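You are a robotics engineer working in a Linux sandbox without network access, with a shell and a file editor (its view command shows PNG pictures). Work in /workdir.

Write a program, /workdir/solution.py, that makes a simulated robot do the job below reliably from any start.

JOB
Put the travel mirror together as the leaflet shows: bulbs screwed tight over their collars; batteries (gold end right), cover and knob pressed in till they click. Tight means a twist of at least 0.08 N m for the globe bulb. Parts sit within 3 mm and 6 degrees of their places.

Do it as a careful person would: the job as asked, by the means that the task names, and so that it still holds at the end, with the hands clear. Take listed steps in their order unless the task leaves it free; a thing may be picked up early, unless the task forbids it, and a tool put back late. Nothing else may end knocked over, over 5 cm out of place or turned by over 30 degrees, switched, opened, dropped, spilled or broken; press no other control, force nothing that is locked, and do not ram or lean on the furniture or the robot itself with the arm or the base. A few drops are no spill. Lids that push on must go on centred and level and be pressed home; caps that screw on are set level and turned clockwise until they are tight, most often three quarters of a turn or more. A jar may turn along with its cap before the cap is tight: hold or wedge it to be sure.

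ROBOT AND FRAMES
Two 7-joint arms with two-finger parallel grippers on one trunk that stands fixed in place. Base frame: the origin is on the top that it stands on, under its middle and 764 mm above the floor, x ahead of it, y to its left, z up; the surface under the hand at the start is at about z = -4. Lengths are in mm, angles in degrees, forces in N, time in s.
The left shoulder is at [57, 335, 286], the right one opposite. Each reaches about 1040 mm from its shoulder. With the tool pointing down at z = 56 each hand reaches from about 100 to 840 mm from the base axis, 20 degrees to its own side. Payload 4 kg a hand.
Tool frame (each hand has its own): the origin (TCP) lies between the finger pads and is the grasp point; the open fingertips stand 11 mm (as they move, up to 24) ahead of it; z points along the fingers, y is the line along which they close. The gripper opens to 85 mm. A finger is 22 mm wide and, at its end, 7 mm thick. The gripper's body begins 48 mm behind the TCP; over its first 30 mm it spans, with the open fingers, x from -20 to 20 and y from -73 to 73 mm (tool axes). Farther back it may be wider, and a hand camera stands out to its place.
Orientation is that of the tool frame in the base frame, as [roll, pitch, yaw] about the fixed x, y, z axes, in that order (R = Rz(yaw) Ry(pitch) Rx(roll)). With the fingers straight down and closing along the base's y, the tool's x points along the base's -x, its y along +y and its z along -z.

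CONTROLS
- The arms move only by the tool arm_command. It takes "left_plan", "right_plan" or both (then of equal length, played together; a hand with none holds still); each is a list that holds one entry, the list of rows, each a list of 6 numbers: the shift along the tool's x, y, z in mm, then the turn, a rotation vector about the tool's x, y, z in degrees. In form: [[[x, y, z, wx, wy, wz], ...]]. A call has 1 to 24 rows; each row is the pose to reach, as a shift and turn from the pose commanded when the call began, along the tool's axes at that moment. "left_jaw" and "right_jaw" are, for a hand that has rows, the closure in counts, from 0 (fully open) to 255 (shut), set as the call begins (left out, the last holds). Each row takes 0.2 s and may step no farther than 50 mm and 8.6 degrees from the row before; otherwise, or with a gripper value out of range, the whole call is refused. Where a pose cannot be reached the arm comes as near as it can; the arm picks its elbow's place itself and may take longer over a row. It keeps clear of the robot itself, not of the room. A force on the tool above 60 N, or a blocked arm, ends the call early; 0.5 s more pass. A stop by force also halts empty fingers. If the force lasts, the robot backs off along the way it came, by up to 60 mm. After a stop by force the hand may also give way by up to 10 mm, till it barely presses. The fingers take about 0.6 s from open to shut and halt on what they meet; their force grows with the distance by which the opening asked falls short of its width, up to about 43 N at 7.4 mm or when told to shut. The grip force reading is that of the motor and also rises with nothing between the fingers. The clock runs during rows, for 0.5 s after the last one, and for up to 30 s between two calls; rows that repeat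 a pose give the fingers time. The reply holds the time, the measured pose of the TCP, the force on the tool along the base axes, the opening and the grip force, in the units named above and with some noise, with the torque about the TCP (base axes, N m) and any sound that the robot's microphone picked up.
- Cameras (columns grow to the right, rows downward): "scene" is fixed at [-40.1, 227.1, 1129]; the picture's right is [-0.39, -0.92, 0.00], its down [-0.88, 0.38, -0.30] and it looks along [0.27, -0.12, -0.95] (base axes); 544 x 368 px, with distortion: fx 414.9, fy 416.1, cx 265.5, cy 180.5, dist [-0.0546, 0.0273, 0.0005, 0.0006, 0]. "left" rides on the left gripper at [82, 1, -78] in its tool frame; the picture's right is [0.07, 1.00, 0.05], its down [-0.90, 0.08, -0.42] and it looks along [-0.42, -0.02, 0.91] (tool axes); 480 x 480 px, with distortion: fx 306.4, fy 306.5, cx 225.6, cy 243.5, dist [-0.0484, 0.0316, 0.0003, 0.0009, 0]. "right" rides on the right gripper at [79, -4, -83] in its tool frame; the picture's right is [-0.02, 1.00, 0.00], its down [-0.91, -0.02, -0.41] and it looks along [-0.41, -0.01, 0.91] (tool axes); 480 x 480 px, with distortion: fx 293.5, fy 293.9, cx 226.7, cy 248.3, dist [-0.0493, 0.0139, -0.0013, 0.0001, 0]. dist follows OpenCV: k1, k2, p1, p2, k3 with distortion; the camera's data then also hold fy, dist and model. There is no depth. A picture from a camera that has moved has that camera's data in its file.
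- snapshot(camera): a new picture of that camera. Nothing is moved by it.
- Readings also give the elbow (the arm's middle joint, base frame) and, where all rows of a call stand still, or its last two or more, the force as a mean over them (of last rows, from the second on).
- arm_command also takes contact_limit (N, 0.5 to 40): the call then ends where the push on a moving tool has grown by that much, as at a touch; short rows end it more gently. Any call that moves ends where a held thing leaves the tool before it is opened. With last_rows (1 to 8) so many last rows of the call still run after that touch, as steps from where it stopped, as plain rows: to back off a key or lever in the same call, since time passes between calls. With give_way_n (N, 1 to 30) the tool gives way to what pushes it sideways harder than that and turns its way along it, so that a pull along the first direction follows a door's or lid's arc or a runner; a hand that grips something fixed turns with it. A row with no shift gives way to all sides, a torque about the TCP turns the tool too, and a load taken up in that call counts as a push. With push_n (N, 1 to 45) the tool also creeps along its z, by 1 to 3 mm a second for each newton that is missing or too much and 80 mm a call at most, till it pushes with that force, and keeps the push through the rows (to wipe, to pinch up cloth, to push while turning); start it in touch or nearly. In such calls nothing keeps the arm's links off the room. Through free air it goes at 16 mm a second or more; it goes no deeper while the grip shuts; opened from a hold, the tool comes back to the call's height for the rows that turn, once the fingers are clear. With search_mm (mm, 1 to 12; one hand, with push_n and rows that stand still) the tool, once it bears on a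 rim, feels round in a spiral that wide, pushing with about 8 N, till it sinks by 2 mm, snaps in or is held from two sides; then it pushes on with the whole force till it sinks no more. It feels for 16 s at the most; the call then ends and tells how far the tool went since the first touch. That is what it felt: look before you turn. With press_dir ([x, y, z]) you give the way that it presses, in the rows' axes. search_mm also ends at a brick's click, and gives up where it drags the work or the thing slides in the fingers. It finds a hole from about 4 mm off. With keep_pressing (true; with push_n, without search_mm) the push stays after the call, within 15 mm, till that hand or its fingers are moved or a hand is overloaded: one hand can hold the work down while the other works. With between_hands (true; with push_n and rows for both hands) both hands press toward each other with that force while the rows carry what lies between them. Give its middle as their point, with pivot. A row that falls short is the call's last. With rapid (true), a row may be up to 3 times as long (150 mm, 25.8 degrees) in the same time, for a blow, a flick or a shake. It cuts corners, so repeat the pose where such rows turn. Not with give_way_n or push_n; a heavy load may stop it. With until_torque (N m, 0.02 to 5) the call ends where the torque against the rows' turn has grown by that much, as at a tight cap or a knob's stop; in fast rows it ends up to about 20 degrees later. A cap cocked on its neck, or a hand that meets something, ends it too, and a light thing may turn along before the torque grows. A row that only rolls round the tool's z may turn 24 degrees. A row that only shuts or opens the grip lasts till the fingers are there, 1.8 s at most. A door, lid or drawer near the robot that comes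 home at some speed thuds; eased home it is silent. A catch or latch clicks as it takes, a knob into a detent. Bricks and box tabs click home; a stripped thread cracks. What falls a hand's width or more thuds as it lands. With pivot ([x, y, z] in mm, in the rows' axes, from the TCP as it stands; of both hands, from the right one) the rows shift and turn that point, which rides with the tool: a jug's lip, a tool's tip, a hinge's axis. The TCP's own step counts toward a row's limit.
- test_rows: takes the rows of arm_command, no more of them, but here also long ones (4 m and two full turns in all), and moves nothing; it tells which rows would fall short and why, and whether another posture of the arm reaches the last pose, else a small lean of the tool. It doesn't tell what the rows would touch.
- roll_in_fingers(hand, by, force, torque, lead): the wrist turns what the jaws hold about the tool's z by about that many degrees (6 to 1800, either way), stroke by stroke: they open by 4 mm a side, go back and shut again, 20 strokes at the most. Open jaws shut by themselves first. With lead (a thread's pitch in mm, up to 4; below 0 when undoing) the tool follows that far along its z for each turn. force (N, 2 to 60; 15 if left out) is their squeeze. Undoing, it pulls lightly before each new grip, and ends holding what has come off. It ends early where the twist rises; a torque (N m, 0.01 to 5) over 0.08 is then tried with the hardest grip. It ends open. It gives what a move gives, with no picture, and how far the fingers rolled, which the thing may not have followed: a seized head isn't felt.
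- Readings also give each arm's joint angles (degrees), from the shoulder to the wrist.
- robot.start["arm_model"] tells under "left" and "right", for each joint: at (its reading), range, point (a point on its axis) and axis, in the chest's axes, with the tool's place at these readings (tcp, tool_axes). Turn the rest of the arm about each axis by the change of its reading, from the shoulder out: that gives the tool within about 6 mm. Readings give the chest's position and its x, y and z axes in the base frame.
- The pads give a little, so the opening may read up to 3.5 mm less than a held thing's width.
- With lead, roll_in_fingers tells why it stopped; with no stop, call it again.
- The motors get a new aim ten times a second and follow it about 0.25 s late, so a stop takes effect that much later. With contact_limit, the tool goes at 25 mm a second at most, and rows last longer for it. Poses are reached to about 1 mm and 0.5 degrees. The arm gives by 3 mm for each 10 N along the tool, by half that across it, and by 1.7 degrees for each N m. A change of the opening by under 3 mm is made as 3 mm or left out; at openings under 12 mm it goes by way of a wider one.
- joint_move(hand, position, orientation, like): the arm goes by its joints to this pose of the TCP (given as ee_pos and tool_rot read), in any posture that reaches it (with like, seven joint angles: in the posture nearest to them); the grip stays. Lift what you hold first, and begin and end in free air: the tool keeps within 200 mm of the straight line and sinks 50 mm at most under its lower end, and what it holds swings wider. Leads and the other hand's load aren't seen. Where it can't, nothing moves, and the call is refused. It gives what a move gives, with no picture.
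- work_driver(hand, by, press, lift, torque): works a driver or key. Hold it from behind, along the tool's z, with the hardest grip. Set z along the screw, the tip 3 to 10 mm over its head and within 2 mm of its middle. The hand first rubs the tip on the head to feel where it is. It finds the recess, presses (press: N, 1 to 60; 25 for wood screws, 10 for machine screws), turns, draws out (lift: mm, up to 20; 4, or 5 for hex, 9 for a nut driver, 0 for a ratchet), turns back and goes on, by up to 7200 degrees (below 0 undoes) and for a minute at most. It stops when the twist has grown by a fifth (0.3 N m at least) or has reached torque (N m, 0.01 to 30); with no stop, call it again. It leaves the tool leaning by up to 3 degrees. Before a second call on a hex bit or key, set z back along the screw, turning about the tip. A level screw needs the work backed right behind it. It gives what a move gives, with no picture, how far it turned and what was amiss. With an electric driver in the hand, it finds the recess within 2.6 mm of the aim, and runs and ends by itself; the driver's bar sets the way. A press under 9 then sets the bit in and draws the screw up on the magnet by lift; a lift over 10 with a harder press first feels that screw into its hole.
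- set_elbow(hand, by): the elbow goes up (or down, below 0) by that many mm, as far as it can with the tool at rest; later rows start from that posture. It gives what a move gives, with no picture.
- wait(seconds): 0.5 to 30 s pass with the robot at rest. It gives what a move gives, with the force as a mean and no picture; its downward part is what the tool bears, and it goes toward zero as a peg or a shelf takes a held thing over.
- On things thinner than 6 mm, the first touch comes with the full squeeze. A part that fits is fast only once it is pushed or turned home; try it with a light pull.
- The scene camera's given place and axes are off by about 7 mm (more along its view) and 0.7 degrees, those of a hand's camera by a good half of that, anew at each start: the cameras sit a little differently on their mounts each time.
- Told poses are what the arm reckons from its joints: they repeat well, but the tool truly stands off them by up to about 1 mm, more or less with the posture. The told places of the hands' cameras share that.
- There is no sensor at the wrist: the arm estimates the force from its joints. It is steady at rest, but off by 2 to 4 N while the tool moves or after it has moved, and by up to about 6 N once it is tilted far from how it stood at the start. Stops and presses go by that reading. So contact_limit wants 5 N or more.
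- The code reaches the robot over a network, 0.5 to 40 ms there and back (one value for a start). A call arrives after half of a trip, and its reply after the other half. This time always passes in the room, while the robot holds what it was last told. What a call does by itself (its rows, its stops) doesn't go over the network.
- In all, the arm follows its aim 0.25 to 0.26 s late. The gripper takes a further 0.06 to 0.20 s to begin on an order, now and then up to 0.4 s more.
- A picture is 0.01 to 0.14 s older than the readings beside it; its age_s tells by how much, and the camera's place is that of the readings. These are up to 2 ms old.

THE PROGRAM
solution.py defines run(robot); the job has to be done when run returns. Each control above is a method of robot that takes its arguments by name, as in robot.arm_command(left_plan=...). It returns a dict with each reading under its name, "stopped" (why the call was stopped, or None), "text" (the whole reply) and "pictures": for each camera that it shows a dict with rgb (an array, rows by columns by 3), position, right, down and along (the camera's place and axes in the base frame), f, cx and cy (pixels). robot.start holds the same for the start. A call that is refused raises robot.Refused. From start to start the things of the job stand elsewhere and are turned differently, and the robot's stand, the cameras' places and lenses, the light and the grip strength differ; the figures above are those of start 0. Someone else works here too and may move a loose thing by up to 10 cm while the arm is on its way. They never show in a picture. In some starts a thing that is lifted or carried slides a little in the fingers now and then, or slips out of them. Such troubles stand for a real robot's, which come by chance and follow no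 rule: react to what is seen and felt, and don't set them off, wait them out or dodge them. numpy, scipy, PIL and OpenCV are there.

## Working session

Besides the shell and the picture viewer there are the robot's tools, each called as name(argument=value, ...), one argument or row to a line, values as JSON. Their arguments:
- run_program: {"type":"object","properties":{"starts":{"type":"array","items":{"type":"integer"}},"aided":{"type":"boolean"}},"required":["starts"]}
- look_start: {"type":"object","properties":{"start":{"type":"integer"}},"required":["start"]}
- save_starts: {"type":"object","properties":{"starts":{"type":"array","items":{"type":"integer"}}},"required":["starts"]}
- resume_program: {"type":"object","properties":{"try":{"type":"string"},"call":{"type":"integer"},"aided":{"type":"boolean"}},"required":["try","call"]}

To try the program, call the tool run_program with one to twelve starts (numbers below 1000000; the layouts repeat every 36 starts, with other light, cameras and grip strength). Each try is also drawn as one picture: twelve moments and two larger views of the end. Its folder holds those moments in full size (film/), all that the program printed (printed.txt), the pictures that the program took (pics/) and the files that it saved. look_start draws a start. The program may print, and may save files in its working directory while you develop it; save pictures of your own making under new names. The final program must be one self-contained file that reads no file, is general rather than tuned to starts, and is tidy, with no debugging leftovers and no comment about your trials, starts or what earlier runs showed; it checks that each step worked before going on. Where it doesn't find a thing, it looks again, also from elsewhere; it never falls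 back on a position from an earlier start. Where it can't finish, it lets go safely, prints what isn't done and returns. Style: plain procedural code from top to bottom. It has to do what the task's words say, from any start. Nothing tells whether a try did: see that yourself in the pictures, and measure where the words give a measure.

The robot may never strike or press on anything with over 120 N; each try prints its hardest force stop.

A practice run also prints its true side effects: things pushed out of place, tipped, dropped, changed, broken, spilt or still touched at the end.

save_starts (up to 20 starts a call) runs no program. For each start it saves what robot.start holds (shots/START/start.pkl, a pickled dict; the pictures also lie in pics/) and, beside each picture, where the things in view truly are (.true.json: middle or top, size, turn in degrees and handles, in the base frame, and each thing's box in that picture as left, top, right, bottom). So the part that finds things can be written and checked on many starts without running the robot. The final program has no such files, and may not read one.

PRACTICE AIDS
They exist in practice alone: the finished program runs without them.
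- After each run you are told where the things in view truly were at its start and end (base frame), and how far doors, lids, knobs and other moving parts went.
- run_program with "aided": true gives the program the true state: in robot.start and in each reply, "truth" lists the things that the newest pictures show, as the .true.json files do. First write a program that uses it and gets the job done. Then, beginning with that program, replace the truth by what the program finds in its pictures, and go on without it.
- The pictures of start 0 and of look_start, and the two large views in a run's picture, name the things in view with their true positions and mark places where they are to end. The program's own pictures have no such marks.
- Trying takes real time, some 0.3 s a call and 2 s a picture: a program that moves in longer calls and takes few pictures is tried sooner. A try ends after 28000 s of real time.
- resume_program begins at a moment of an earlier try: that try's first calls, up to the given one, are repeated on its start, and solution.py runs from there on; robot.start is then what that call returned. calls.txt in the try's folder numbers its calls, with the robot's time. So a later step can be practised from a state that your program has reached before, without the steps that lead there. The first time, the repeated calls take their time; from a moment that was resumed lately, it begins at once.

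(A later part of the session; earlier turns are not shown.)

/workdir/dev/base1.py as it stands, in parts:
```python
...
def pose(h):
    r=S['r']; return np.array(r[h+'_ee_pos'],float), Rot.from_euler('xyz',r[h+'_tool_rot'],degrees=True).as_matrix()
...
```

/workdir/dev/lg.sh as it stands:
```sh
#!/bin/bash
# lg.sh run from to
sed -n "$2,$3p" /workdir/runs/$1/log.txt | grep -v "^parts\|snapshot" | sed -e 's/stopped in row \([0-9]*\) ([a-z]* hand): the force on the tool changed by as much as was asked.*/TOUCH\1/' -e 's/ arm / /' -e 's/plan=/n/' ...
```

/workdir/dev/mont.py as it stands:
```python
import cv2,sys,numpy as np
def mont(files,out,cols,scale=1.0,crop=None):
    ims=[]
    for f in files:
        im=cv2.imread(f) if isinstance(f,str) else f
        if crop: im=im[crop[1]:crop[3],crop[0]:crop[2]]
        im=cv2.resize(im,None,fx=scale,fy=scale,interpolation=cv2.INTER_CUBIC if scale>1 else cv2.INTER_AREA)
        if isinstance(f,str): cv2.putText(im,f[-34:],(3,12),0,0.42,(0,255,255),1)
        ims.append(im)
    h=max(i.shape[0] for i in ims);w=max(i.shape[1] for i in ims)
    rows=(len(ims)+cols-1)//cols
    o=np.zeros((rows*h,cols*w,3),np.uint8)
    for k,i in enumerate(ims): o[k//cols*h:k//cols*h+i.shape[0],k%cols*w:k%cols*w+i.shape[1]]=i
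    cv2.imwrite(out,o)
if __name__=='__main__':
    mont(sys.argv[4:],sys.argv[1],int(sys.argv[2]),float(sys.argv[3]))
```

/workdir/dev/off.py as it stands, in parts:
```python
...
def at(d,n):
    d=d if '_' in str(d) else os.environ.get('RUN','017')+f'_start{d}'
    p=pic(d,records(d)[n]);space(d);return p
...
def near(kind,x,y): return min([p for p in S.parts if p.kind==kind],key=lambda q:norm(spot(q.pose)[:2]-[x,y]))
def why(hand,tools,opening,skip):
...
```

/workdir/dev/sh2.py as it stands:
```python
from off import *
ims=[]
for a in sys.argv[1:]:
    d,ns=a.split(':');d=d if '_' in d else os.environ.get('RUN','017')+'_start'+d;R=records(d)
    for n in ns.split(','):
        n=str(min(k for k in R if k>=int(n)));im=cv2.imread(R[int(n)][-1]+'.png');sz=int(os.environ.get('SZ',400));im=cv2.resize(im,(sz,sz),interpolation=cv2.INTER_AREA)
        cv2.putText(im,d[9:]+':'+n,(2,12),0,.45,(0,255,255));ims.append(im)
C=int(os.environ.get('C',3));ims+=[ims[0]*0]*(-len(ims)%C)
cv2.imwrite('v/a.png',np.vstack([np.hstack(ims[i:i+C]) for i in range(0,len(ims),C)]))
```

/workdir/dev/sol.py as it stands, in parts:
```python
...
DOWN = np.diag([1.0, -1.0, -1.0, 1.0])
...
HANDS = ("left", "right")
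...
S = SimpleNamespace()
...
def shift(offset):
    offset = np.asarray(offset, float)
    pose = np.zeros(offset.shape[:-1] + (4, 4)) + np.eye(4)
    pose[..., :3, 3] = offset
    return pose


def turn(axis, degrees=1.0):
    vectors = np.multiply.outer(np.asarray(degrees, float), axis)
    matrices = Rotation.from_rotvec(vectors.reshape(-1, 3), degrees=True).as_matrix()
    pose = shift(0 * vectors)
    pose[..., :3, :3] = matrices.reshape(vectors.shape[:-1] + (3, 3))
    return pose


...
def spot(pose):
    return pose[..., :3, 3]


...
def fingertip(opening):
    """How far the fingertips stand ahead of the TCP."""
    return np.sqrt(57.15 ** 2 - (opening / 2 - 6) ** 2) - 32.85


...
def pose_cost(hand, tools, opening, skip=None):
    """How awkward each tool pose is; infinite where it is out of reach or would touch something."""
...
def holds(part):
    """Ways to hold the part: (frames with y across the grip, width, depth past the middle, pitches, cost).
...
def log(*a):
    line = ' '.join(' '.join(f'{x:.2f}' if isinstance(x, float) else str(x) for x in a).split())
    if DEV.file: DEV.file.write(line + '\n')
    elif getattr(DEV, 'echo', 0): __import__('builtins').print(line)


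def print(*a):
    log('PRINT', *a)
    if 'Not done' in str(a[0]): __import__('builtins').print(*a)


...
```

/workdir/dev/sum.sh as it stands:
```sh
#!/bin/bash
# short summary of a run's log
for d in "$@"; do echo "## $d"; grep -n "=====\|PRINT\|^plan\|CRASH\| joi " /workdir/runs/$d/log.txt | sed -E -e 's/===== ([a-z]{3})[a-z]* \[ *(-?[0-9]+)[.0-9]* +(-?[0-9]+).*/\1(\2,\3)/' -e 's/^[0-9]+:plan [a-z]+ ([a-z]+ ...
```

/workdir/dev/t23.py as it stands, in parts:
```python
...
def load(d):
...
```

```bash
cd /workdir/dev; export OMP_NUM_THREADS=1; cat > /tmp/a.py <<'E'
from off import *
import re
rows=[]
for d in sorted(glob.glob('/workdir/runs/02[0-5]*')):
    d=os.path.basename(d)
    try:
        L=[l for l in open(f'/workdir/runs/{d}/log.txt') if l.startswith('mirror')]
        if len(L)!=2: continue
        v=[[float(x) for x in re.findall(r'-?[\d.]+',l)] for l in L]
        f=open(f'/workdir/runs/{d}/rec.pkl','rb');t=None
        for k in range(8):
            r=pickle.load(f)
            for u in r[3] or []:
                if 'mirror' in u['name'] and 'leaf' not in u['name']: t=u
        if t is None: continue
        rows.append((v[0][2],v[1][2],v[0][4],v[1][4],t['centre'][2],*t['size']))
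    except Exception as e: print(d,e)
R=np.array(rows);print(len(R),t)
sc=R[:,5]/320
for nm,z in(('first',R[:,0]),('second',R[:,1]),('mean',R[:,:2].mean(1))):
    e=(z-R[:,4]);e=e-sc*np.median(e/sc);print(nm,np.median((z-R[:,4])/sc).round(2),e.std().round(2),np.sort(e)[[0,1,-2,-1]].round(2))
for nm,z in(('first',R[:,2]),('second',R[:,3]),('mean',R[:,2:4].mean(1))):
    e=z-R[:,5];print(nm,e.mean().round(2),e.std().round(2),np.sort(e)[[0,1,-2,-1]].round(2))
E
PYTHONPATH=.:$PYTHONPATH python3 /tmp/a.py
```

```text
22 {'name': 'travel mirror', 'centre': [365.0, 92.0, 19.0], 'size': [317.0, 268.0, 38.0], 'yaw': -93.0, 'tilt': 0, 'foot_top_z': [0.0, 38.0]}
first 3.03 1.83 [-1.   -0.96  1.37  8.26]
second 3.25 1.94 [-1.4  -1.27  1.42  8.45]
mean 3.31 1.79 [-1.36 -1.04  1.23  7.91]
first -24.03 111.48 [-534.9    -1.17    1.97    1.98]
second -24.32 111.59 [-535.67   -1.39    1.46    1.56]
mean -24.17 111.54 [-535.28   -1.2     1.17    1.32]
```

```bash
cd /workdir; dev/lg.sh 028_start241 236 335 250
```

```text
#191 t305 l n24,jaw=0 p [151.4, 213.2, 126.0] F [-1 -1 0] Tz -0.09 op 85.2/0 j [ 17 28 -46 132 18 57 18]
#192 t307 l n8,jaw=0 p [151.1, 214.7, 125.0] F [ 0 -2 0] Tz -0.10 op 85.2/0 j [ 10 34 -61 132 26 60 53]
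free fit 0.36 0.70 [0.88 0.77] flat [0.85 0.77]
measured battery [109.84 258.04 10.47] 0.00 [0.85 0.77]
plan battery spot right cost 19.65 lean 30.00 w 13.63 [382.23 254.76 10.37]
#195 t315 l n24 p [291.6, 631.2, 299.3] F [ 0 -1 -2] Tz -0.07 op 85.2/0 j [-61 15 -11 91 3 80 16]
#196 t317 l n8 p [138.1, 762.5, 345.4] F [ 0 -2 -1] Tz 0.01 op 85.2/0 j [-78 18 3 78 -1 84 1]
#197 t318 l n1 p [136.2, 762.8, 345.1] F [0 0 0] Tz 0.22 op 85.2/0 j [-78 18 3 78 -1 84 1]
#199 t324 r n24,jaw=148 p [573.3, -200.2, 190.8] F [-1 -2 -3] Tz -0.29 op 36.0/0 j [ 0 40 -15 74 -1 72 -26]
#200 t329 r n20,jaw=148 p [124.2, 259.9, 75.2] F [ 1 0 -1] Tz -0.07 op 36.0/0 j [ 62 65 -24 52 -6 79 -62]
#201 t330 r n1 p [122.5, 260.2, 78.1] F [ 0 -1 1] Tz -0.16 op 36.0/0 j [ 62 65 -24 52 -6 79 -62]
last look [ 0. -0.53 0. ] -0.19 [0.79 0.65 0.95]
#203 t332 r n2,cont=9,jaw=184 p [122.4, 259.2, 32.3] F [-2 0 0] Tz 0.01 op 24.0/0 j [ 62 68 -23 54 -5 74 -61]
#204 t333 r n2,jaw=255 p [122.7, 259.4, 33.0] F [-1 1 0] Tz -0.17 op 13.7/37 j [ 62 68 -23 54 -5 74 -61]
#205 t334 r n1,cont=12 p [122.8, 259.3, 52.9] F [ 0 1 -1] Tz 0.03 op 0.0/30 j [ 62 66 -23 54 -6 76 -62] stopped in row 1 (right hand): the held thing left the tool; the commanded pose is now the measured one
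PRINT Trouble: the part slipped out of the fingers
#206 t336 r n2,jaw=228 p [122.8, 259.3, 52.9] F [ 0 1 -1] Tz 0.02 op 10.1/0 j [ 62 66 -23 54 -6 76 -62]
#207 t337 r n3 p [122.9, 258.9, 103.1] F [0 0 0] Tz 0.00 op 10.1/0 j [ 62 62 -23 52 -6 81 -63]
===== battery [122.8 259.3 25.09] -> [ 58.7 -106. 7. ]
#209 t342 r n20,jaw=0 p [151.3, 196.0, 138.6] F [ 0 0 -1] Tz -0.08 op 85.2/0 j [ 57 30 -19 117 -60 8 -133]
#212 t349 r n24,jaw=0 p [120.3, 186.7, 136.4] F [ 2 -2 0] Tz 0.11 op 85.2/0 j [ 52 32 -32 116 24 10 -43]
#213 t350 r n1,jaw=0 p [119.7, 187.3, 136.8] F [ 1 -2 0] Tz 0.06 op 85.2/0 j [ 52 32 -32 116 24 10 -44]
free fit 0.79 15.99 [0.47 0.58] flat [0.3 0.5]
measured battery [122.11 270.94 17.32] 15.68 [0.47 0.58]
plan battery spot right cost 21.96 lean 19.65 w 48.18 [382.23 254.76 10.37]
#216 t357 r n22,jaw=44 p [128.9, 263.0, 80.7] F [-1 0 3] Tz -0.09 op 70.1/0 j [ 71 50 -5 77 -20 52 -140]
last look [0.13 0.1 0. ] 1.11 [0.45 0.62 0.23]
#219 t364 r n24,jaw=0 p [158.5, 178.1, 178.2] F [-1 0 0] Tz -0.08 op 85.2/0 j [ 24 40 -60 110 25 24 -3]
#220 t365 r n2,jaw=0 p [158.6, 178.0, 178.1] F [-1 0 0] Tz -0.04 op 85.2/0 j [ 24 40 -60 110 25 24 -4]
PRINT Trouble: the battery is no longer where it was
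===== battery [110.86 257.08 9.36] -> [ 58.7 -106. 7. ]
#223 t371 r n24 p [467.5, -553.6, 291.2] F [ 3 0 -2] Tz -0.12 op 85.2/0 j [-61 21 -39 89 7 65 -3]
#224 t374 r n13 p [135.3, -763.2, 345.1] F [ 1 -1 0] Tz -0.04 op 85.2/0 j [-93 19 -18 78 6 84 -5]
#226 t380 l n24,jaw=0 p [189.6, 210.8, 140.8] F [ 0 -1 -1] Tz -0.12 op 85.2/0 j [ 17 21 -26 128 5 58 -135]
#227 t381 l n4,jaw=0 p [151.5, 206.8, 122.5] F [ 1 -1 0] Tz 0.06 op 85.2/0 j [ 27 24 -26 131 6 54 -147]
#230 t387 l n24,jaw=0 p [151.2, 212.0, 125.0] F [ 0 -2 0] Tz -0.02 op 85.2/0 j [ 2 50 -81 132 36 71 -15]
#231 t390 l n8,jaw=0 p [150.6, 213.3, 125.4] F [-1 0 0] Tz -0.09 op 85.2/0 j [ 3 63 -93 132 42 82 17]
#232 t390 l n1 p [152.2, 213.8, 124.4] F [-1 -1 0] Tz -0.21 op 85.2/0 j [ 3 63 -93 132 42 82 17]
#233 t393 set l by=193.2 p [151.5, 214.1, 124.7] F [-1 -1 -1] Tz -0.11 op 85.2/0 j [ 23 25 -39 132 15 56 69]
free fit 0.80 0.50 [0.89 0.78] flat [0.89 0.74]
measured battery [111.19 257.75 10.47] 0.00 [0.89 0.74]
PRINT Trouble: no way was found to take the battery
===== battery [111.19 257.75 10.47] -> [ 58.7 -106. 7. ]
#236 t395 l n4,jaw=0 p [152.2, 214.5, 125.3] F [-1 -1 -1] Tz 0.00 op 85.2/0 j [ 23 25 -39 132 15 56 69]
#239 t401 l n24,jaw=0 p [151.9, 210.4, 125.0] F [ 0 0 -1] Tz -0.15 op 85.2/0 j [ 53 20 6 133 -4 54 -85]
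#240 t403 l n8,jaw=0 p [152.5, 208.9, 123.2] F [-1 -1 -1] Tz -0.01 op 85.2/0 j [ 61 21 17 133 -8 55 -126]
free fit 0.24 1.03 [0.82 0.88] flat [0.8 0.84]
measured battery [111.27 257.71 10.47] 0.00 [0.8 0.84]
plan battery spot right cost 20.37 lean 30.00 w 13.63 [382.23 254.76 10.37]
#243 t411 l n24 p [208.6, 720.6, 326.3] F [ 0 -1 -2] Tz 0.01 op 85.2/0 j [-38 19 45 84 -14 84 2]
#244 t413 l n4 p [137.8, 763.8, 344.1] F [-1 -1 -1] Tz 0.06 op 85.2/0 j [-49 21 46 79 -15 86 14]
#245 t414 l n1 p [135.6, 763.3, 345.1] F [ 0 0 -1] Tz -0.03 op 85.2/0 j [-49 21 46 79 -15 86 15]
#246 test right hand would fall short: row 15, 16, 17 (row 15: the would meet the robot's body; short by 11.0 mm and 1.0 degrees; no clear posture reaches the last pose from here; it does with the tool turned by [26.0, 5.0, -15.0] degrees about the b
#247 test right hand would fall short: row 15, 16, 17 (row 15: the would meet the robot's body; short by 11.0 mm and 1.0 degrees; no clear posture reaches the last pose from here; it does with the tool turned by [26.0, 5.0, -15.0] degrees about the b
#248 test right hand would fall short: row 15, 16, 17 (row 15: the would meet the robot's body; short by 11.0 mm and 1.0 degrees; no clear posture reaches the last pose from here; it does with the tool turned by [26.0, 5.0, -15.0] degrees about the b
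#249 test right hand would fall short: row 16, 17, 18, 19, 20, 21, 22 (row 16: joint 6, 7 at its end (1 is at the shoulder); short by 13.0 mm and 35.0 degrees; no clear posture reaches the last pose from here; it does with the tool turned by [26.0, 5
#250 test right hand would fall short: row 11, 12, 13, 14, 15, 16, 17, 18, 19, 20, 21 (row 11: joint 6, 7 at its end (1 is at the shoulder); short by 23.0 mm and 19.0 degrees; no clear posture reaches the last pose from here; it does with the tool tu
#251 test right hand would fall short: row 16, 17, 18, 19, 20, 21 (row 16: joint 6, 7 at its end (1 is at the shoulder); short by 20.0 mm and 56.0 degrees; no clear posture reaches the last pose from here; it does with the tool turned by [26.0, 5.0, 
PRINT Trouble: the right cannot get there
===== battery [111.27 257.71 10.47] -> [ 58.7 -106. 7. ]
#253 t418 r n4 p [135.4, -763.2, 345.0] F [ 1 -2 0] Tz -0.04 op 85.2/0 j [-93 19 -18 78 6 84 -5]
#255 t423 l n24,jaw=0 p [188.5, 211.8, 141.4] F [ 1 -1 0] Tz -0.08 op 85.2/0 j [ 54 19 20 129 -8 59 -115]
#256 t424 l n4,jaw=0 p [151.1, 208.1, 123.6] F [-1 -2 0] Tz 0.00 op 85.2/0 j [ 62 21 18 133 -9 55 -126]
#259 t430 l n24,jaw=0 p [151.3, 213.1, 126.3] F [ 0 -2 0] Tz -0.12 op 85.2/0 j [ 31 22 -27 132 9 55 30]
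#260 t433 l n8,jaw=0 p [150.6, 213.8, 126.5] F [-2 -1 0] Tz -0.19 op 85.2/0 j [ 24 25 -39 132 14 56 70]
#261 t433 l n1 p [152.4, 214.9, 125.3] F [-1 -1 0] Tz -0.13 op 85.2/0 j [ 24 25 -38 132 15 56 70]
free fit 0.04 0.63 [0.8 0.77] flat [0.79 0.76]
measured battery [111.88 257.55 10.47] 0.00 [0.79 0.76]
plan battery spot right cost 28.18 lean 30.00 w 13.63 [382.23 254.76 10.37]
#264 t441 l n24 p [289.5, 632.8, 298.0] F [ 0 -2 -1] Tz 0.06 op 85.2/0 j [-38 15 19 92 -4 80 24]
#265 t443 l n8 p [137.0, 763.5, 344.2] F [ 0 -2 -2] Tz 0.05 op 85.2/0 j [-57 19 34 79 -11 85 10]
#266 test right hand would fall short: row 15, 16, 17 (row 15: the would meet the robot's body; short by 9.0 mm and 2.0 degrees; no clear posture reaches the last pose from here; it does with the tool turned by [26.0, 5.0, -15.0] degrees about the ba
#267 test right hand would fall short: row 15, 16, 17 (row 15: the would meet the robot's body; short by 9.0 mm and 2.0 degrees; no clear posture reaches the last pose from here; it does with the tool turned by [26.0, 5.0, -15.0] degrees about the ba
#268 test right hand would fall short: row 15, 16, 17 (row 15: the would meet the robot's body; short by 9.0 mm and 2.0 degrees; no clear posture reaches the last pose from here; it does with the tool turned by [26.0, 5.0, -15.0] degrees about the ba
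#269 test right hand would fall short: row 14, 15, 16, 17 (row 14: joint 6, 7 at its end (1 is at the shoulder); short by 124.0 mm and 18.0 degrees; no clear posture reaches the last pose from here; it does with the tool turned by [26.0, 5.0, -15.0] 
#270 test right hand would fall short: row 14, 15, 16, 17 (row 14: joint 6, 7 at its end (1 is at the shoulder); short by 126.0 mm and 18.0 degrees; no clear posture reaches the last pose from here; it does with the tool turned by [26.0, 5.0, -15.0] 
#271 test right hand would fall short: row 13, 14, 15, 16, 17 (row 13: joint 6, 7 at its end (1 is at the shoulder); short by 17.0 mm and 2.0 degrees; no clear posture reaches the last pose from here; it does with the tool turned by [26.0, 5.0, -15.0
PRINT Trouble: the right cannot get there
===== battery [111.88 257.55 10.47] -> [ 58.7 -106. 7. ]
#273 t446 r n4 p [135.4, -763.3, 345.0] F [ 1 -1 -1] Tz -0.10 op 85.2/0 j [-93 19 -18 78 6 84 -5]
#275 t451 l n24,jaw=0 p [190.3, 212.1, 139.7] F [ 2 -2 -1] Tz 0.02 op 85.2/0 j [ 40 19 3 128 -4 58 -122]
```

```bash
cd /workdir/dev; export OMP_NUM_THREADS=1; cat > /tmp/a.py <<'E'
from off import *
p=at('028_start241',241)
b=near('battery',111,257); print(b.pose.round(2),b.failures,len(b.grips),len(S.refused['left']),len(S.refused['right']))
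b.pose[2,3]=10.47
print([(q.kind[:3],spot(q.pose).round().tolist()) for q in S.parts])
for frames,width,depth,pitches,cost in holds(b)[:1]:
    for pitch in (-52,-40,-30,30,40,52):
        past_middle = min(10, (depth - 11 * abs(np.sin(np.radians(pitch)))) / np.cos(np.radians(pitch)))
        tools = frames @ turn(Y, pitch) @ DOWN @ shift(Z * (past_middle - fingertip(width)))
        for h in HANDS: print(h,pitch,round(past_middle,1),why(h,tools,width+10,b),pose_cost(h,tools,width+10,b))
E
PYTHONPATH=.:$PYTHONPATH python3 /tmp/a.py; cd ..; RUN=028 C=2 SZ=480 python3 dev/sh2.py 241:221 241:241; dev/sum.sh 028_start241 | cut -c1-1500
```

```text
[[  0.98  -0.19   0.   111.19]
 [  0.19   0.98   0.   257.75]
 [ -0.     0.     1.    10.47]
 [  0.     0.     0.     1.  ]] 1 0 1 0
[('bul', [614.0, -166.0, 40.0]), ('bul', [500.0, -258.0, 41.0]), ('bul', [721.0, -305.0, 24.0]), ('bul', [549.0, -381.0, 23.0]), ('bul', [655.0, -298.0, 23.0]), ('bul', [490.0, -324.0, 23.0]), ('cov', [788.0, -76.0, 4.0]), ('col', [492.0, 269.0, 1.0]), ('bat', [112.0, 259.0, 10.0]), ('col', [288.0, 244.0, 12.0]), ('col', [177.0, 366.0, 3.0]), ('col', [247.0, 295.0, 11.0]), ('bat', [519.0, 66.0, 32.0]), ('bat', [591.0, -20.0, 32.0]), ('kno', [177.0, 113.0, 12.0]), ('col', [376.0, 450.0, 2.0]), ('col', [402.0, 378.0, 3.0]), ('bat', [555.0, 23.0, 32.0]), ('bat', [111.0, 258.0, 10.0])]
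left -52 -7.4 ['sp-124 j7 168 room -22.7@3 above 2.9 doubt -31', 'sp75 j7 -179 room 2.9@55 above 2.9 doubt 38'] [inf inf]
right -52 -7.4 ['sp-47 j7 -138 room -74.9@1 above 2.9 doubt -31', 'sp10 j7 130 room -28.8@12 above 2.9 doubt 115'] [inf inf]
left -40 -3.9 ['sp-114 j7 153 room -36.3@3 above 2.9 doubt -33', 'sp19 j7 -177 room 3.1@55 above 2.9 doubt 38'] [inf inf]
right -40 -3.9 ['sp-37 j7 -128 room -41.0@1 above 2.9 doubt -33', 'sp39 j7 132 room 3.1@55 above 2.9 doubt 95'] [ inf 4.92]
left -30 -1.6 ['sp-99 j7 109 room -44.9@3 above 3.0 doubt -17', 'sp-28 j7 -172 room 2.9@4 above 3.0 doubt 38'] [inf inf]
right -30 -1.6 ['sp-27 j7 -117 room -44.9@3 above 3.0 doubt -17', 'sp34 j7 130 room 2.9@4 above 3.0 doubt 38'] [inf  5.]
left 30 -1.6 ['sp-28 j7 8 room 3.2@55 above 3.0 doubt 38', 'sp-99 j7 -71 room -44.9@3 above 3.0 doubt -17'] [inf inf]
right 30 -1.6 ['sp34 j7 -50 room 3.2@55 above 3.0 doubt 38', 'sp-27 j7 63 room -44.9@3 above 3.0 doubt -17'] [3.88  inf]
left 40 -3.9 ['sp19 j7 3 room 3.1@55 above 2.9 doubt 38', 'sp-114 j7 -27 room -36.3@3 above 2.9 doubt -33'] [29.63   inf]
right 40 -3.9 ['sp39 j7 -48 room 3.1@55 above 2.9 doubt 95', 'sp-37 j7 52 room -41.0@1 above 2.9 doubt -33'] [3.79  inf]
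left 52 -7.4 ['sp75 j7 1 room -22.7@58 above -7.1 doubt 38', 'sp-124 j7 -12 room -22.7@3 above 1.8 doubt -31'] [inf inf]
right 52 -7.4 ['sp10 j7 -50 room -28.8@12 above -7.1 doubt 115', 'sp-47 j7 42 room -74.9@1 above 1.8 doubt -31'] [inf inf]
## 028_start241
104:bat(109,257) spot-lc17l40 124:<<the left arm cannot get there>> 125:bat(235,177) seat-rc5l0 157:bat(267,140) seat-rc5l0 192:bat(205,215) seat-rc6l0 229:bat(109,257) spot-rc19l30 255:<<the part slipped out of the fingers>> 258:bat(122,259) spot-rc21l19 275:<<the battery is no longer where it was>> 276:bat(110,257) 290:<<no way was found to take the battery>> 291:bat(111,257) spot-rc20l30 310:<<the right arm cannot get there>> 311:bat(111,257) spot-rc28l30 332:<<the right arm cannot get there>> 333:bat(111,257) spot-rc38l12 354:<<the right arm cannot get there>> 355:bat(111,257) spot-lc41l40 374:<<the left arm cannot get there>> 375:bat(111,257) spot-rc43l30 393:<<the right arm cannot get there>> 394:===== search battery 416:<<no hand can look at that place>> 422:bat(111,257) spot-rc53l30 443:<<the right arm cannot get there>> 444:bat(111,257) spot-rc62l12 464:<<the right arm cannot get there>> 465:bat(111,257) spot-lc66l40 484:<<the left arm cannot get there>> 485:bat(111,257) spot-rc68l30 503:<<the right arm cannot get there>> 504:bat(111,257) spot-rc78l30 524:<<the right arm cannot get there>> 525:bat(111,257) spot-rc88l12 546:<<the right arm cannot get there>> 547:===== search battery 577:bat(110,257) spot-lc91l40 593:<<the left arm cannot get there>> 594:bat(111,257) spot-rc93l30 612:<<the right arm cannot get there>> 613:bat(111,257) spot-rc103l30 633:<<the right arm cannot get there>> 634:bat(111,257) spot-rc112l12 655:<<the right arm cannot get there>> 656:bat(111,2
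```

View /workdir/v/a.png

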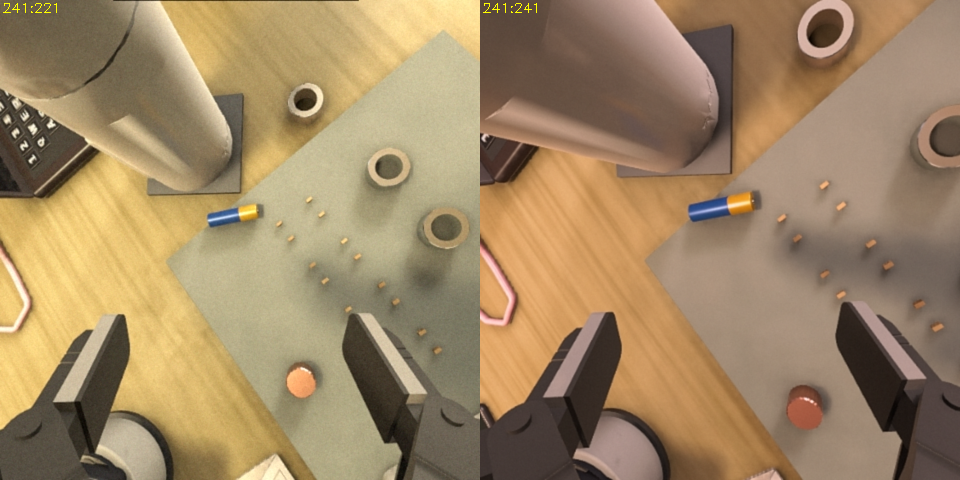

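```bash
cd /workdir; dev/lg.sh 028_start241 116 124 420 | head -5; echo; dev/lg.sh 028_start241 344 349 420; echo;  dev/sum.sh 028_start249 | cut -c300-2000; dev/sum.sh 028_start240 | cut -c500-2600
```

```text
measured battery [109.52 257.86 10.47] 0.00 [0.86 0.66]
plan battery spot left cost 17.81 lean 40.00 w 13.63 [382.23 254.76 10.37]
#100 test left hand would fall short: row 11, 12, 13 (row 11: the would meet the robot's body; short by 3.0 mm and 9.0 degrees; no clear posture reaches the last pose from here; it does with the tool turned by [23.0, 4.0, -19.0] degrees about the base axes)
#101 test left hand would fall short: row 11, 12, 13 (row 11: the would meet the robot's body; short by 3.0 mm and 9.0 degrees; no clear posture reaches the last pose from here; it does with the tool turned by [23.0, 4.0, -19.0] degrees about the base axes)
#102 test left hand would fall short: row 11, 12, 13 (row 11: the would meet the robot's body; short by 7.0 mm and 3.0 degrees; no clear posture reaches the last pose from here; it does with the tool turned by [23.0, 4.0, -19.0] degrees about the base axes)

plan battery spot right cost 38.08 lean 12.00 w 48.18 [382.23 254.76 10.37]
#283 t468 l n24 p [289.6, 631.1, 296.8] F [ 1 -2 -1] Tz -0.05 op 85.2/0 j [-62 15 -13 91 4 79 15]
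#284 t470 l n8 p [137.2, 763.5, 343.8] F [ 0 -1 -2] Tz 0.09 op 85.2/0 j [-79 18 1 78 0 84 0]
#285 t471 l n1 p [136.0, 764.0, 345.1] F [ 0 -1 -2] Tz 0.08 op 85.2/0 j [-79 18 1 78 0 84 1]
#286 test right hand would fall short: row 15, 16 (row 15: the would meet the other arm; short by 145.0 mm and 0.0 degrees; another posture of the arm reaches the last pose)
#287 test right hand would fall short: row 15, 16 (row 15: the would meet the other arm; short by 145.0 mm and 0.0 degrees; another posture of the arm reaches the last pose)


) seat-lc5l0 390:col(92,-68) seat-lc6l0 420:col(239,-209) seat-lc4l0 446:col(39,-138) seat-lc9l12 475:col(112,18) seat-lc5l0 501:===== search collar 544:col(116,-247) 554:<<the collar is not where it was seen>> 555:===== search collar 728:===== search collar 804:col(114,-249) 818:<<the collar is not where it was seen>> 819:===== search collar 887:col(116,-247) 900:<<the collar is not where it was seen>> 901:===== search collar 1062:<<a collar could not be fitted>> 1065:PRINT Not done: 1 x collar. 1066:PRINT Not done: 6 x bulb. 

spot-rc20l12 568:bul(360,105) seat-rc1l0 626:bul(389,243) spot-lc18l12 657:bul(290,225) tray-lc15l12 684:bul(274,161) seat-lc2l0 746:bul(477,154) spot-lc10l0 774:bul(439,258) tray-lc18l30 794:<<the left arm stopped: out of reach>> 798:bul(204,68) J tray-rc10l15 835:bul(274,162) seat-rc1l0 892:bul(408,-360) tray-rc4l42 918:bul(416,190) seat-rc1l0 977:bul(384,341) tray-rc4l30 1003:bul(289,91) seat-rc1l0 1061:===== search bulb 1130:bul(419,29) 1138:<<the bulb is not where it was seen>> 1139:===== search bulb 1270:===== search bulb 1289:bul(428,-50) 1296:<<the bulb is not where it was seen>> 1297:===== search bulb 1360:bul(447,26) 1368:<<the bulb is not where it was seen>> 1369:===== search bulb 1497:<<a bulb could not be fitted>>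 1502:PRINT Not done: 1 x bulb. 
```

```bash
cd /workdir; dev/lg.sh 028_start249 544 554 200; dev/lg.sh 028_start249 804 818 200; sed -n '544,554p;804,818p' runs/028_start249/log.txt | grep snapshot; grep -n "^parts" runs/028_start249/log.txt | sed -n '8p' ; grep -n "^parts" runs/028_start240/log.txt | sed -n '8p'; dev/sum.sh 028_start240 | cut -c1-560
```

```text
===== collar [ 116.63 -247.71 7.78] -> [-126. -37. 8.]
#410 t636 r n7,jaw=0 p [148.9, -196.7, 125.2] F [-1 0 0] Tz -0.17 op 85.2/0 j [ 15 27 -47 132 15 54 -158]
#411 t637 r n1 p [147.7, -195.9, 125.2] F [0 0 0] Tz -0.20 op 85.2/0 j [ 15 27 -47 132 15 54 -158]
#414 t643 r n24,jaw=0 p [162.3, -148.0, 192.9] F [ 0 -1 -1] Tz -0.12 op 85.2/0 j [ 11 68 -103 115 37 99 -30]
#415 t645 r n8,jaw=0 p [165.4, -135.5, 210.4] F [ 0 -1 0] Tz -0.02 op 85.2/0 j [ 14 67 -103 111 36 103 17]
#416 t648 set r by=220.7 p [165.1, -135.5, 210.6] F [0 0 1] Tz -0.05 op 85.2/0 j [ 30 24 -40 111 9 80 74]
PRINT Trouble: the collar is not where it was seen
===== collar [ 114.85 -249.05 6.29] -> [-126. -37. 8.]
#659 t1086 r n24,jaw=0 p [165.1, -195.0, 139.0] F [0 2 0] Tz 0.07 op 85.2/0 j [ 5 51 -79 125 34 77 24]
#660 t1088 r n4,jaw=0 p [163.0, -197.3, 117.1] F [1 1 0] Tz -0.26 op 85.2/0 j [ 7 57 -80 127 40 78 33]
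#661 t1090 set r by=139.8 p [163.0, -197.7, 117.0] F [1 1 1] Tz -0.32 op 85.2/0 j [ 31 29 -31 128 15 58 74]
#664 t1096 r n24 p [342.8, -526.7, 339.5] F [ 2 1 -1] Tz -0.21 op 85.2/0 j [-25 12 12 88 -1 90 36]
#665 t1099 r n12 p [132.7, -762.7, 344.5] F [0 1 0] Tz -0.21 op 85.2/0 j [-55 19 38 79 -12 86 12]
#666 t1100 r n1 p [136.8, -763.2, 344.4] F [-1 1 0] Tz -0.11 op 85.2/0 j [-55 20 38 79 -12 86 11]
#668 t1105 l n24,jaw=0 p [534.6, 133.1, 264.9] F [0 0 2] Tz 0.14 op 85.2/0 j [ 27 24 18 87 -23 65 28]
#669 t1108 l n14,jaw=0 p [193.8, -203.6, 221.5] F [ 0 -1 1] Tz 0.14 op 85.2/0 j [ 61 29 -5 90 -23 52 35]
#670 t1109 l n1 p [191.9, -203.2, 221.9] F [0 0 1] Tz 0.11 op 85.2/0 j [ 61 29 -5 90 -23 52 35]
PRINT Trouble: the collar is not where it was seen
#412 snapshot right
#417 snapshot right
#662 snapshot right
#671 snapshot left
109:parts cov[308,413] bul[385,410] bul[439,327] bul[370,342] bul[521,443] bul[383,509] bul[561,343] col[113,20] col[191,-135] bat[325,-194] bat[344,-102] bat[335,-148] bat[347,-340] kno[420,-153] col[239,-210] col[92,-69] col[39,-138]
102:parts col[478,-517] bat[468,-430] col[318,-429] bat[533,-505] bat[459,-383] col[382,-417] bat[449,-336] kno[540,-352] col[384,-539] col[326,-593] col[134,-458] bul[459,70] cov[203,134] bul[359,105] bul[267,246] bul[389,241] bul[439,258] bul[478,149]
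## 028_start240
103:bat(468,-429) seat-rc4l0 137:bat(458,-383) seat-rc4l0 169:bat(446,-336) seat-rc6l0 204:bat(530,-502) seat-rc7l0 238:cov(202,133) seat-rc5l0 253:<<the cover is no longer where it was>> 254:cov(233,134) seat-rc15l0 296:<<the cover did not click>> 299:cov(258,-127) seat-rc6l2 331:kno(540,-352) seat-rc6l6 362:col(382,-417) seat-rc3l0 388:col(479,-516) seat-rc3l0 417:col(381,-539) seat-rc3l0 449:col(326,-593) seat-rc3l0 488:col(134,-458) seat-rc11l20 514:col(318,-430) seat-rc5l6 542:bul(459,69) spot-rc20l12 568:bul(360,105) seat-rc1l0 626:bul(389,243) spo
```

```bash
cd /workdir; RUN=028 C=2 SZ=480 python3 dev/sh2.py 249:412 249:417 249:662 249:671; dev/lg.sh 028_start240 542 575 200; sed -n '542,575p' runs/028_start240/log.txt | grep snapshot
```

```text
===== bulb [459.37 69.87 22.24] -> [-126. 99. 37.2]
#388 t545 r n18,jaw=0 p [415.6, 49.7, 140.2] F [0 0 0] Tz -0.01 op 85.2/0 j [ 46 28 -5 108 20 24 -37]
direction 94.00 99.92 0.96
direction 90.00 79.34 0.96
tray [ 0.12 0.17 -0. -0.06 -0.09] [1.]
#391 t549 r n15,jaw=0 p [440.4, 42.3, 144.6] F [ 0 0 -1] Tz -0.06 op 85.2/0 j [ 47 29 7 105 -16 28 -92]
direction 90.00 99.92 0.96
measured bulb [459.61 71.68 20.93] 90.00 [0.86 0.88]
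plan bulb spot right cost 20.34 lean 12.00 w 38.45 [204.02 69.68 22.08]
#394 t558 r n19,jaw=74 p [462.7, 75.1, 87.9] F [ 2 1 -1] Tz -0.04 op 61.2/0 j [ 39 57 -15 58 14 79 -1]
last look [ 0.17 -0.02 -0.84] -0.00 [0.84 0.88 0.89]
#396 t561 r n2,cont=9,jaw=110 p [463.4, 74.8, 43.1] F [1 0 2] Tz 0.21 op 48.0/0 j [ 39 61 -16 59 15 74 -2]
#397 t562 r n2,jaw=255 p [461.8, 77.0, 44.7] F [0 2 4] Tz -0.04 op 37.2/36 j [ 39 61 -16 60 15 74 -2]
#398 t564 r n1,cont=12 p [462.6, 75.0, 62.5] F [1 2 0] Tz 0.12 op 37.2/37 j [ 39 59 -16 59 15 76 -2]
#400 t567 r n15 p [206.8, 66.0, 101.0] F [2 0 0] Tz -0.01 op 37.2/36 j [ 32 37 -43 112 24 37 44]
in hand [-0.44 0. 24.17] moved [-0.52 0.07 -0.6 ] [-0. 0. 0.] 0.87 9
#402 t568 r n3 p [206.7, 67.1, 71.4] F [0 1 2] Tz 0.21 op 37.2/36 j [ 35 40 -40 113 27 32 42]
#403 t570 r n1,cont=7 p [206.6, 66.3, 45.1] F [1 0 4] Tz 0.23 op 37.2/37 j [ 37 43 -36 114 30 28 41]
over place [ 0.16 -0.72 -0.29]
#404 t571 r n2,jaw=116 p [206.5, 66.3, 43.9] F [2 1 0] Tz 0.14 op 46.0/0 j [ 37 43 -36 114 30 28 41]
#405 t572 r n3 p [206.5, 67.1, 94.0] F [2 0 1] Tz 0.09 op 46.0/0 j [ 33 38 -42 112 25 36 44]
===== bulb [360.73 105.67 39.79] -> [-126. 99. 37.2]
#407 t576 r n13,jaw=0 p [331.8, 66.6, 158.4] F [0 0 1] Tz -0.07 op 84.8/0 j [ 38 23 -20 115 11 22 -4]
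direction 66.00 61.10 1.00
tray [-0.03 0.11 0.02 0.05 -0.03] [1.]
measured bulb [359.77 105.88 40.84] 0.00 [0.96]
plan bulb seat right cost 1.15 lean 0.00 w 38.45 [432.29 3.1 59.85]
#389 snapshot right
#392 snapshot right
#395 snapshot right
#401 snapshot right
#408 snapshot right
```

View /workdir/v/a.png

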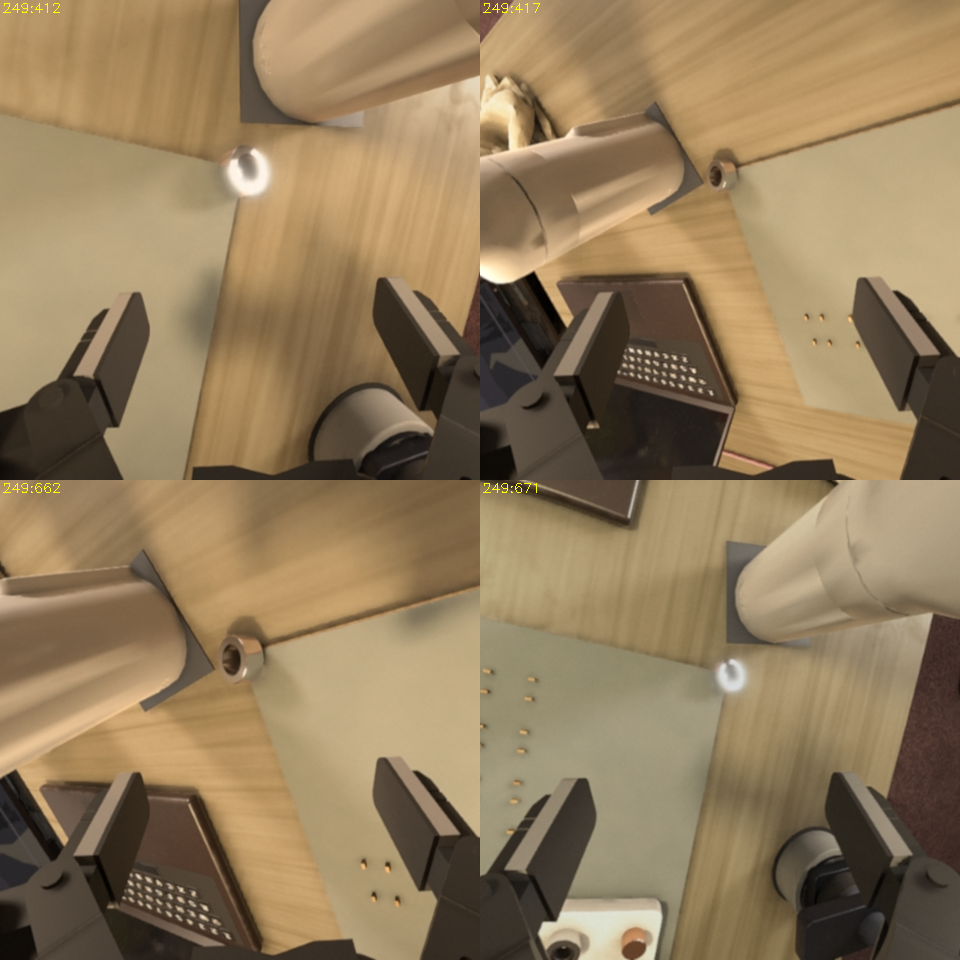

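```bash
cd /workdir; grep -n "^plan bulb\|^===== bulb" runs/028_start240/log.txt | cut -c1-110 | head -24; dev/lg.sh 028_start240 746 800 210 | grep -v "^direction\|^tray"; sed -n '746,800p' runs/028_start240/log.txt | grep "snapshot\|^parts"
```

```text
542:===== bulb [459.37 69.87 22.24] -> [-126. 99. 37.2]
553:plan bulb spot right cost 20.34 lean 12.00 w 38.45 [204.02 69.68 22.08]
568:===== bulb [360.73 105.67 39.79] -> [-126. 99. 37.2]
575:plan bulb seat right cost 1.15 lean 0.00 w 38.45 [432.29 3.1 59.85]
626:===== bulb [389.25 243.16 21.97] -> [-126. 31. 37.2]
641:plan bulb spot left cost 18.64 lean 12.00 w 38.45 [384.45 341.56 13.23]
657:===== bulb [290.01 225.3 22.03] -> [-126. 31. 37.2]
667:plan bulb tray left cost 15.07 lean 12.00 w 38.45 [275.34 161.18 40.48]
684:===== bulb [274.5 161.8 40.46] -> [-126. 31. 37.2]
691:plan bulb seat left cost 2.36 lean 0.00 w 38.45 [368.08 -9.09 59.85]
746:===== bulb [477.04 154.54 21.9 ] -> [-126. -37. 37.2]
757:plan bulb spot left cost 10.66 lean 0.00 w 38.45 [ 408.55 -359.76 22.08]
774:===== bulb [439.04 258.73 21.66] -> [-126. -37. 37.2]
784:plan bulb tray left cost 18.50 lean 30.00 w 38.45 [346.35 175.58 40.38]
798:===== bulb [204.18 68.96 21.79] -> [-126. -37. 37.2]
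819:plan bulb tray right cost 10.67 lean 15.00 w 38.45 [275.67 162.58 40.41]
835:===== bulb [274.83 162.86 39.81] -> [-126. -37. 37.2]
841:plan bulb seat right cost 1.99 lean 0.00 w 38.45 [304.15 -21.28 59.05]
892:===== bulb [ 408.55 -360.38 22.19] -> [126. 99. 37.2]
901:plan bulb tray right cost 4.93 lean 42.00 w 38.45 [416.79 190.7 40.43]
918:===== bulb [416.18 190.45 40.49] -> [126. 99. 37.2]
925:plan bulb seat right cost 1.18 lean 0.00 w 38.45 [ 482.18 -231.27 59.88]
977:===== bulb [384.82 341.85 12.6 ] -> [126. 31. 37.2]
986:plan bulb tray right cost 4.24 lean 30.00 w 38.45 [289.37 91.07 40.47]
===== bulb [477.04 154.54 21.9 ] -> [-126. -37. 37.2]
#542 t815 l n8,jaw=0 p [422.9, 153.2, 146.0] F [ 0 -2 0] Tz 0.02 op 84.8/0 j [ 70 22 47 123 -16 28 -17]
#545 t819 l n12,jaw=0 p [451.1, 183.9, 150.8] F [ 0 -1 1] Tz -0.03 op 84.8/0 j [ 39 25 43 119 -52 48 -28]
measured bulb [477.26 153.81 21.6 ] 94.00 [0.78 0.78]
plan bulb spot left cost 10.66 lean 0.00 w 38.45 [ 408.55 -359.76 22.08]
#548 t826 l n11,jaw=74 p [475.7, 154.4, 79.5] F [-1 -2 0] Tz -0.11 op 60.8/0 j [ 46 40 36 104 -32 47 -12]
#549 t826 l n1 p [477.2, 153.1, 79.5] F [ 0 -2 -1] Tz -0.09 op 60.8/0 j [ 46 40 36 104 -32 47 -12]
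last look [ 0.17 0.07 -0.02] -0.00 [0.74 0.77 0.95]
#551 t829 l n2,cont=9,jaw=110 p [477.6, 153.9, 33.9] F [-1 -1 1] Tz 0.00 op 48.8/0 j [ 44 44 32 106 -35 41 -9]
#552 t830 l n2,jaw=255 p [477.5, 154.0, 33.9] F [-1 -1 2] Tz 0.00 op 36.8/37 j [ 44 44 32 106 -35 41 -9]
#553 t831 l n1,cont=12 p [478.5, 153.8, 54.4] F [-1 -2 0] Tz -0.03 op 36.8/37 j [ 45 42 34 105 -33 43 -11]
#555 t836 l n19 p [409.6, -354.7, 88.3] F [1 0 0] Tz -0.21 op 36.8/37 j [ 63 58 8 60 -24 39 34]
#556 t836 l n1 p [407.1, -354.4, 87.8] F [2 0 0] Tz -0.31 op 36.8/37 j [ 63 58 8 61 -24 38 34]
in hand [-0.11 0. 12.32] moved [ 0.11 0. -0.51] [-0. -0. -0.] 0.98 1
#558 t837 l n3 p [406.9, -354.2, 57.4] F [ 0 -1 2] Tz -0.17 op 36.8/36 j [ 62 60 6 62 -24 35 35]
#559 t839 l n1,cont=7 p [407.5, -355.1, 32.7] F [-1 1 5] Tz 0.02 op 36.8/37 j [ 62 62 5 62 -25 32 36]
over place [ 0. -0.62 0.11]
#560 t840 l n2,jaw=118 p [407.4, -354.4, 31.4] F [-1 0 4] Tz -0.03 op 45.6/0 j [ 62 62 5 62 -25 32 36]
#561 t842 l n3 p [406.9, -355.2, 80.3] F [1 0 1] Tz -0.12 op 45.6/0 j [ 62 58 7 61 -23 37 34]
===== bulb [439.04 258.73 21.66] -> [-126. -37. 37.2]
#563 t847 l n23,jaw=0 p [427.2, 256.1, 157.6] F [ 1 -1 0] Tz -0.11 op 85.2/0 j [ 42 24 40 112 -18 53 4]
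#564 t848 l n1 p [427.2, 257.7, 155.3] F [ 0 -1 2] Tz -0.07 op 85.2/0 j [ 42 25 40 112 -18 52 5]
#567 t851 l n12,jaw=0 p [411.0, 227.1, 149.4] F [-1 -2 -1] Tz -0.17 op 85.2/0 j [ 61 25 35 117 13 44 21]
measured bulb [439.19 259.05 21.66] 90.00 [0.81 0.88]
plan bulb tray left cost 18.50 lean 30.00 w 38.45 [346.35 175.58 40.38]
#570 t858 l n24,jaw=74 p [434.1, 261.4, 139.7] F [1 0 1] Tz -0.07 op 60.5/0 j [ 26 22 44 132 -67 44 -39]
#571 t859 l n5,jaw=74 p [435.9, 265.2, 77.9] F [1 1 1] Tz -0.15 op 60.5/0 j [ 17 34 39 135 -87 49 -29]
last look [-0.3 0.03 -0.53] 0.00 [0.8 0.89 0.68]
#573 t862 l n2,cont=9,jaw=110 p [435.7, 265.2, 32.4] F [2 0 2] Tz 0.02 op 48.4/0 j [ 15 44 37 136 -98 52 -18]
#574 t863 l n2,jaw=255 p [435.7, 265.2, 32.3] F [2 0 2] Tz 0.02 op 37.2/37 j [ 15 44 37 136 -98 52 -18]
#575 t864 l n1,cont=12 p [435.6, 265.4, 52.8] F [0 0 0] Tz -0.08 op 37.2/37 j [ 15 39 38 136 -93 50 -23]
#577 t869 l n24 p [429.0, 216.9, 102.6] F [ 0 -1 -1] Tz -0.02 op 37.2/37 j [ 46 24 36 145 -140 19 164]
#578 t873 l n24 p [431.1, 190.5, 102.3] F [ 0 -1 0] Tz 0.01 op 37.2/37 j [ 72 111 142 145 -96 118 175] left hand out of reach, approached as far as the arm can: row 11 (row 11: joint 4, 6, 7 at its end (1 is at
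PRINT Trouble: the left stopped: out of reach
#579 t874 l n1,cont=8 p [432.1, 189.0, 110.4] F [ 0 -2 -1] Tz -0.07 op 37.2/37 j [ 72 110 142 144 -94 117 176] left hand out of reach, approached as far as the arm can: row 1 (row 1: joint 4, 6, 7 at its end (1
#580 t875 l n2,jaw=116 p [432.4, 189.2, 109.6] F [ 0 -2 -1] Tz -0.02 op 46.8/0 j [ 72 110 142 144 -94 117 176]
#581 t876 l n3 p [432.7, 188.0, 117.2] F [ 0 -1 0] Tz -0.08 op 46.8/0 j [ 72 109 144 144 -93 118 176] left hand out of reach, approached as far as the arm can: row 1 (row 1: joint 4, 6, 7 at its end (1 is at th
===== bulb [204.18 68.96 21.79] -> [-126. -37. 37.2]
#582 test left hand would fall short: row 1 (row 1: joint 6, 7 at its end (1 is at the shoulder); short by 212.0 mm and 0.0 degrees; another posture of the reaches the last pose)
#583 test left hand would fall short: row 1 (row 1: joint 6, 7 at its end (1 is at the shoulder); short by 212.0 mm and 0.0 degrees; another posture of the reaches the last pose)
#543 snapshot left
parts bul[204,69] bul[385,341] bul[439,259] bul[477,154]
#546 snapshot left
#550 snapshot left
#557 snapshot left
#565 snapshot left
parts bul[204,69] bul[385,341] bul[439,259] bul[409,-360]
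#568 snapshot left
#572 snapshot left
```

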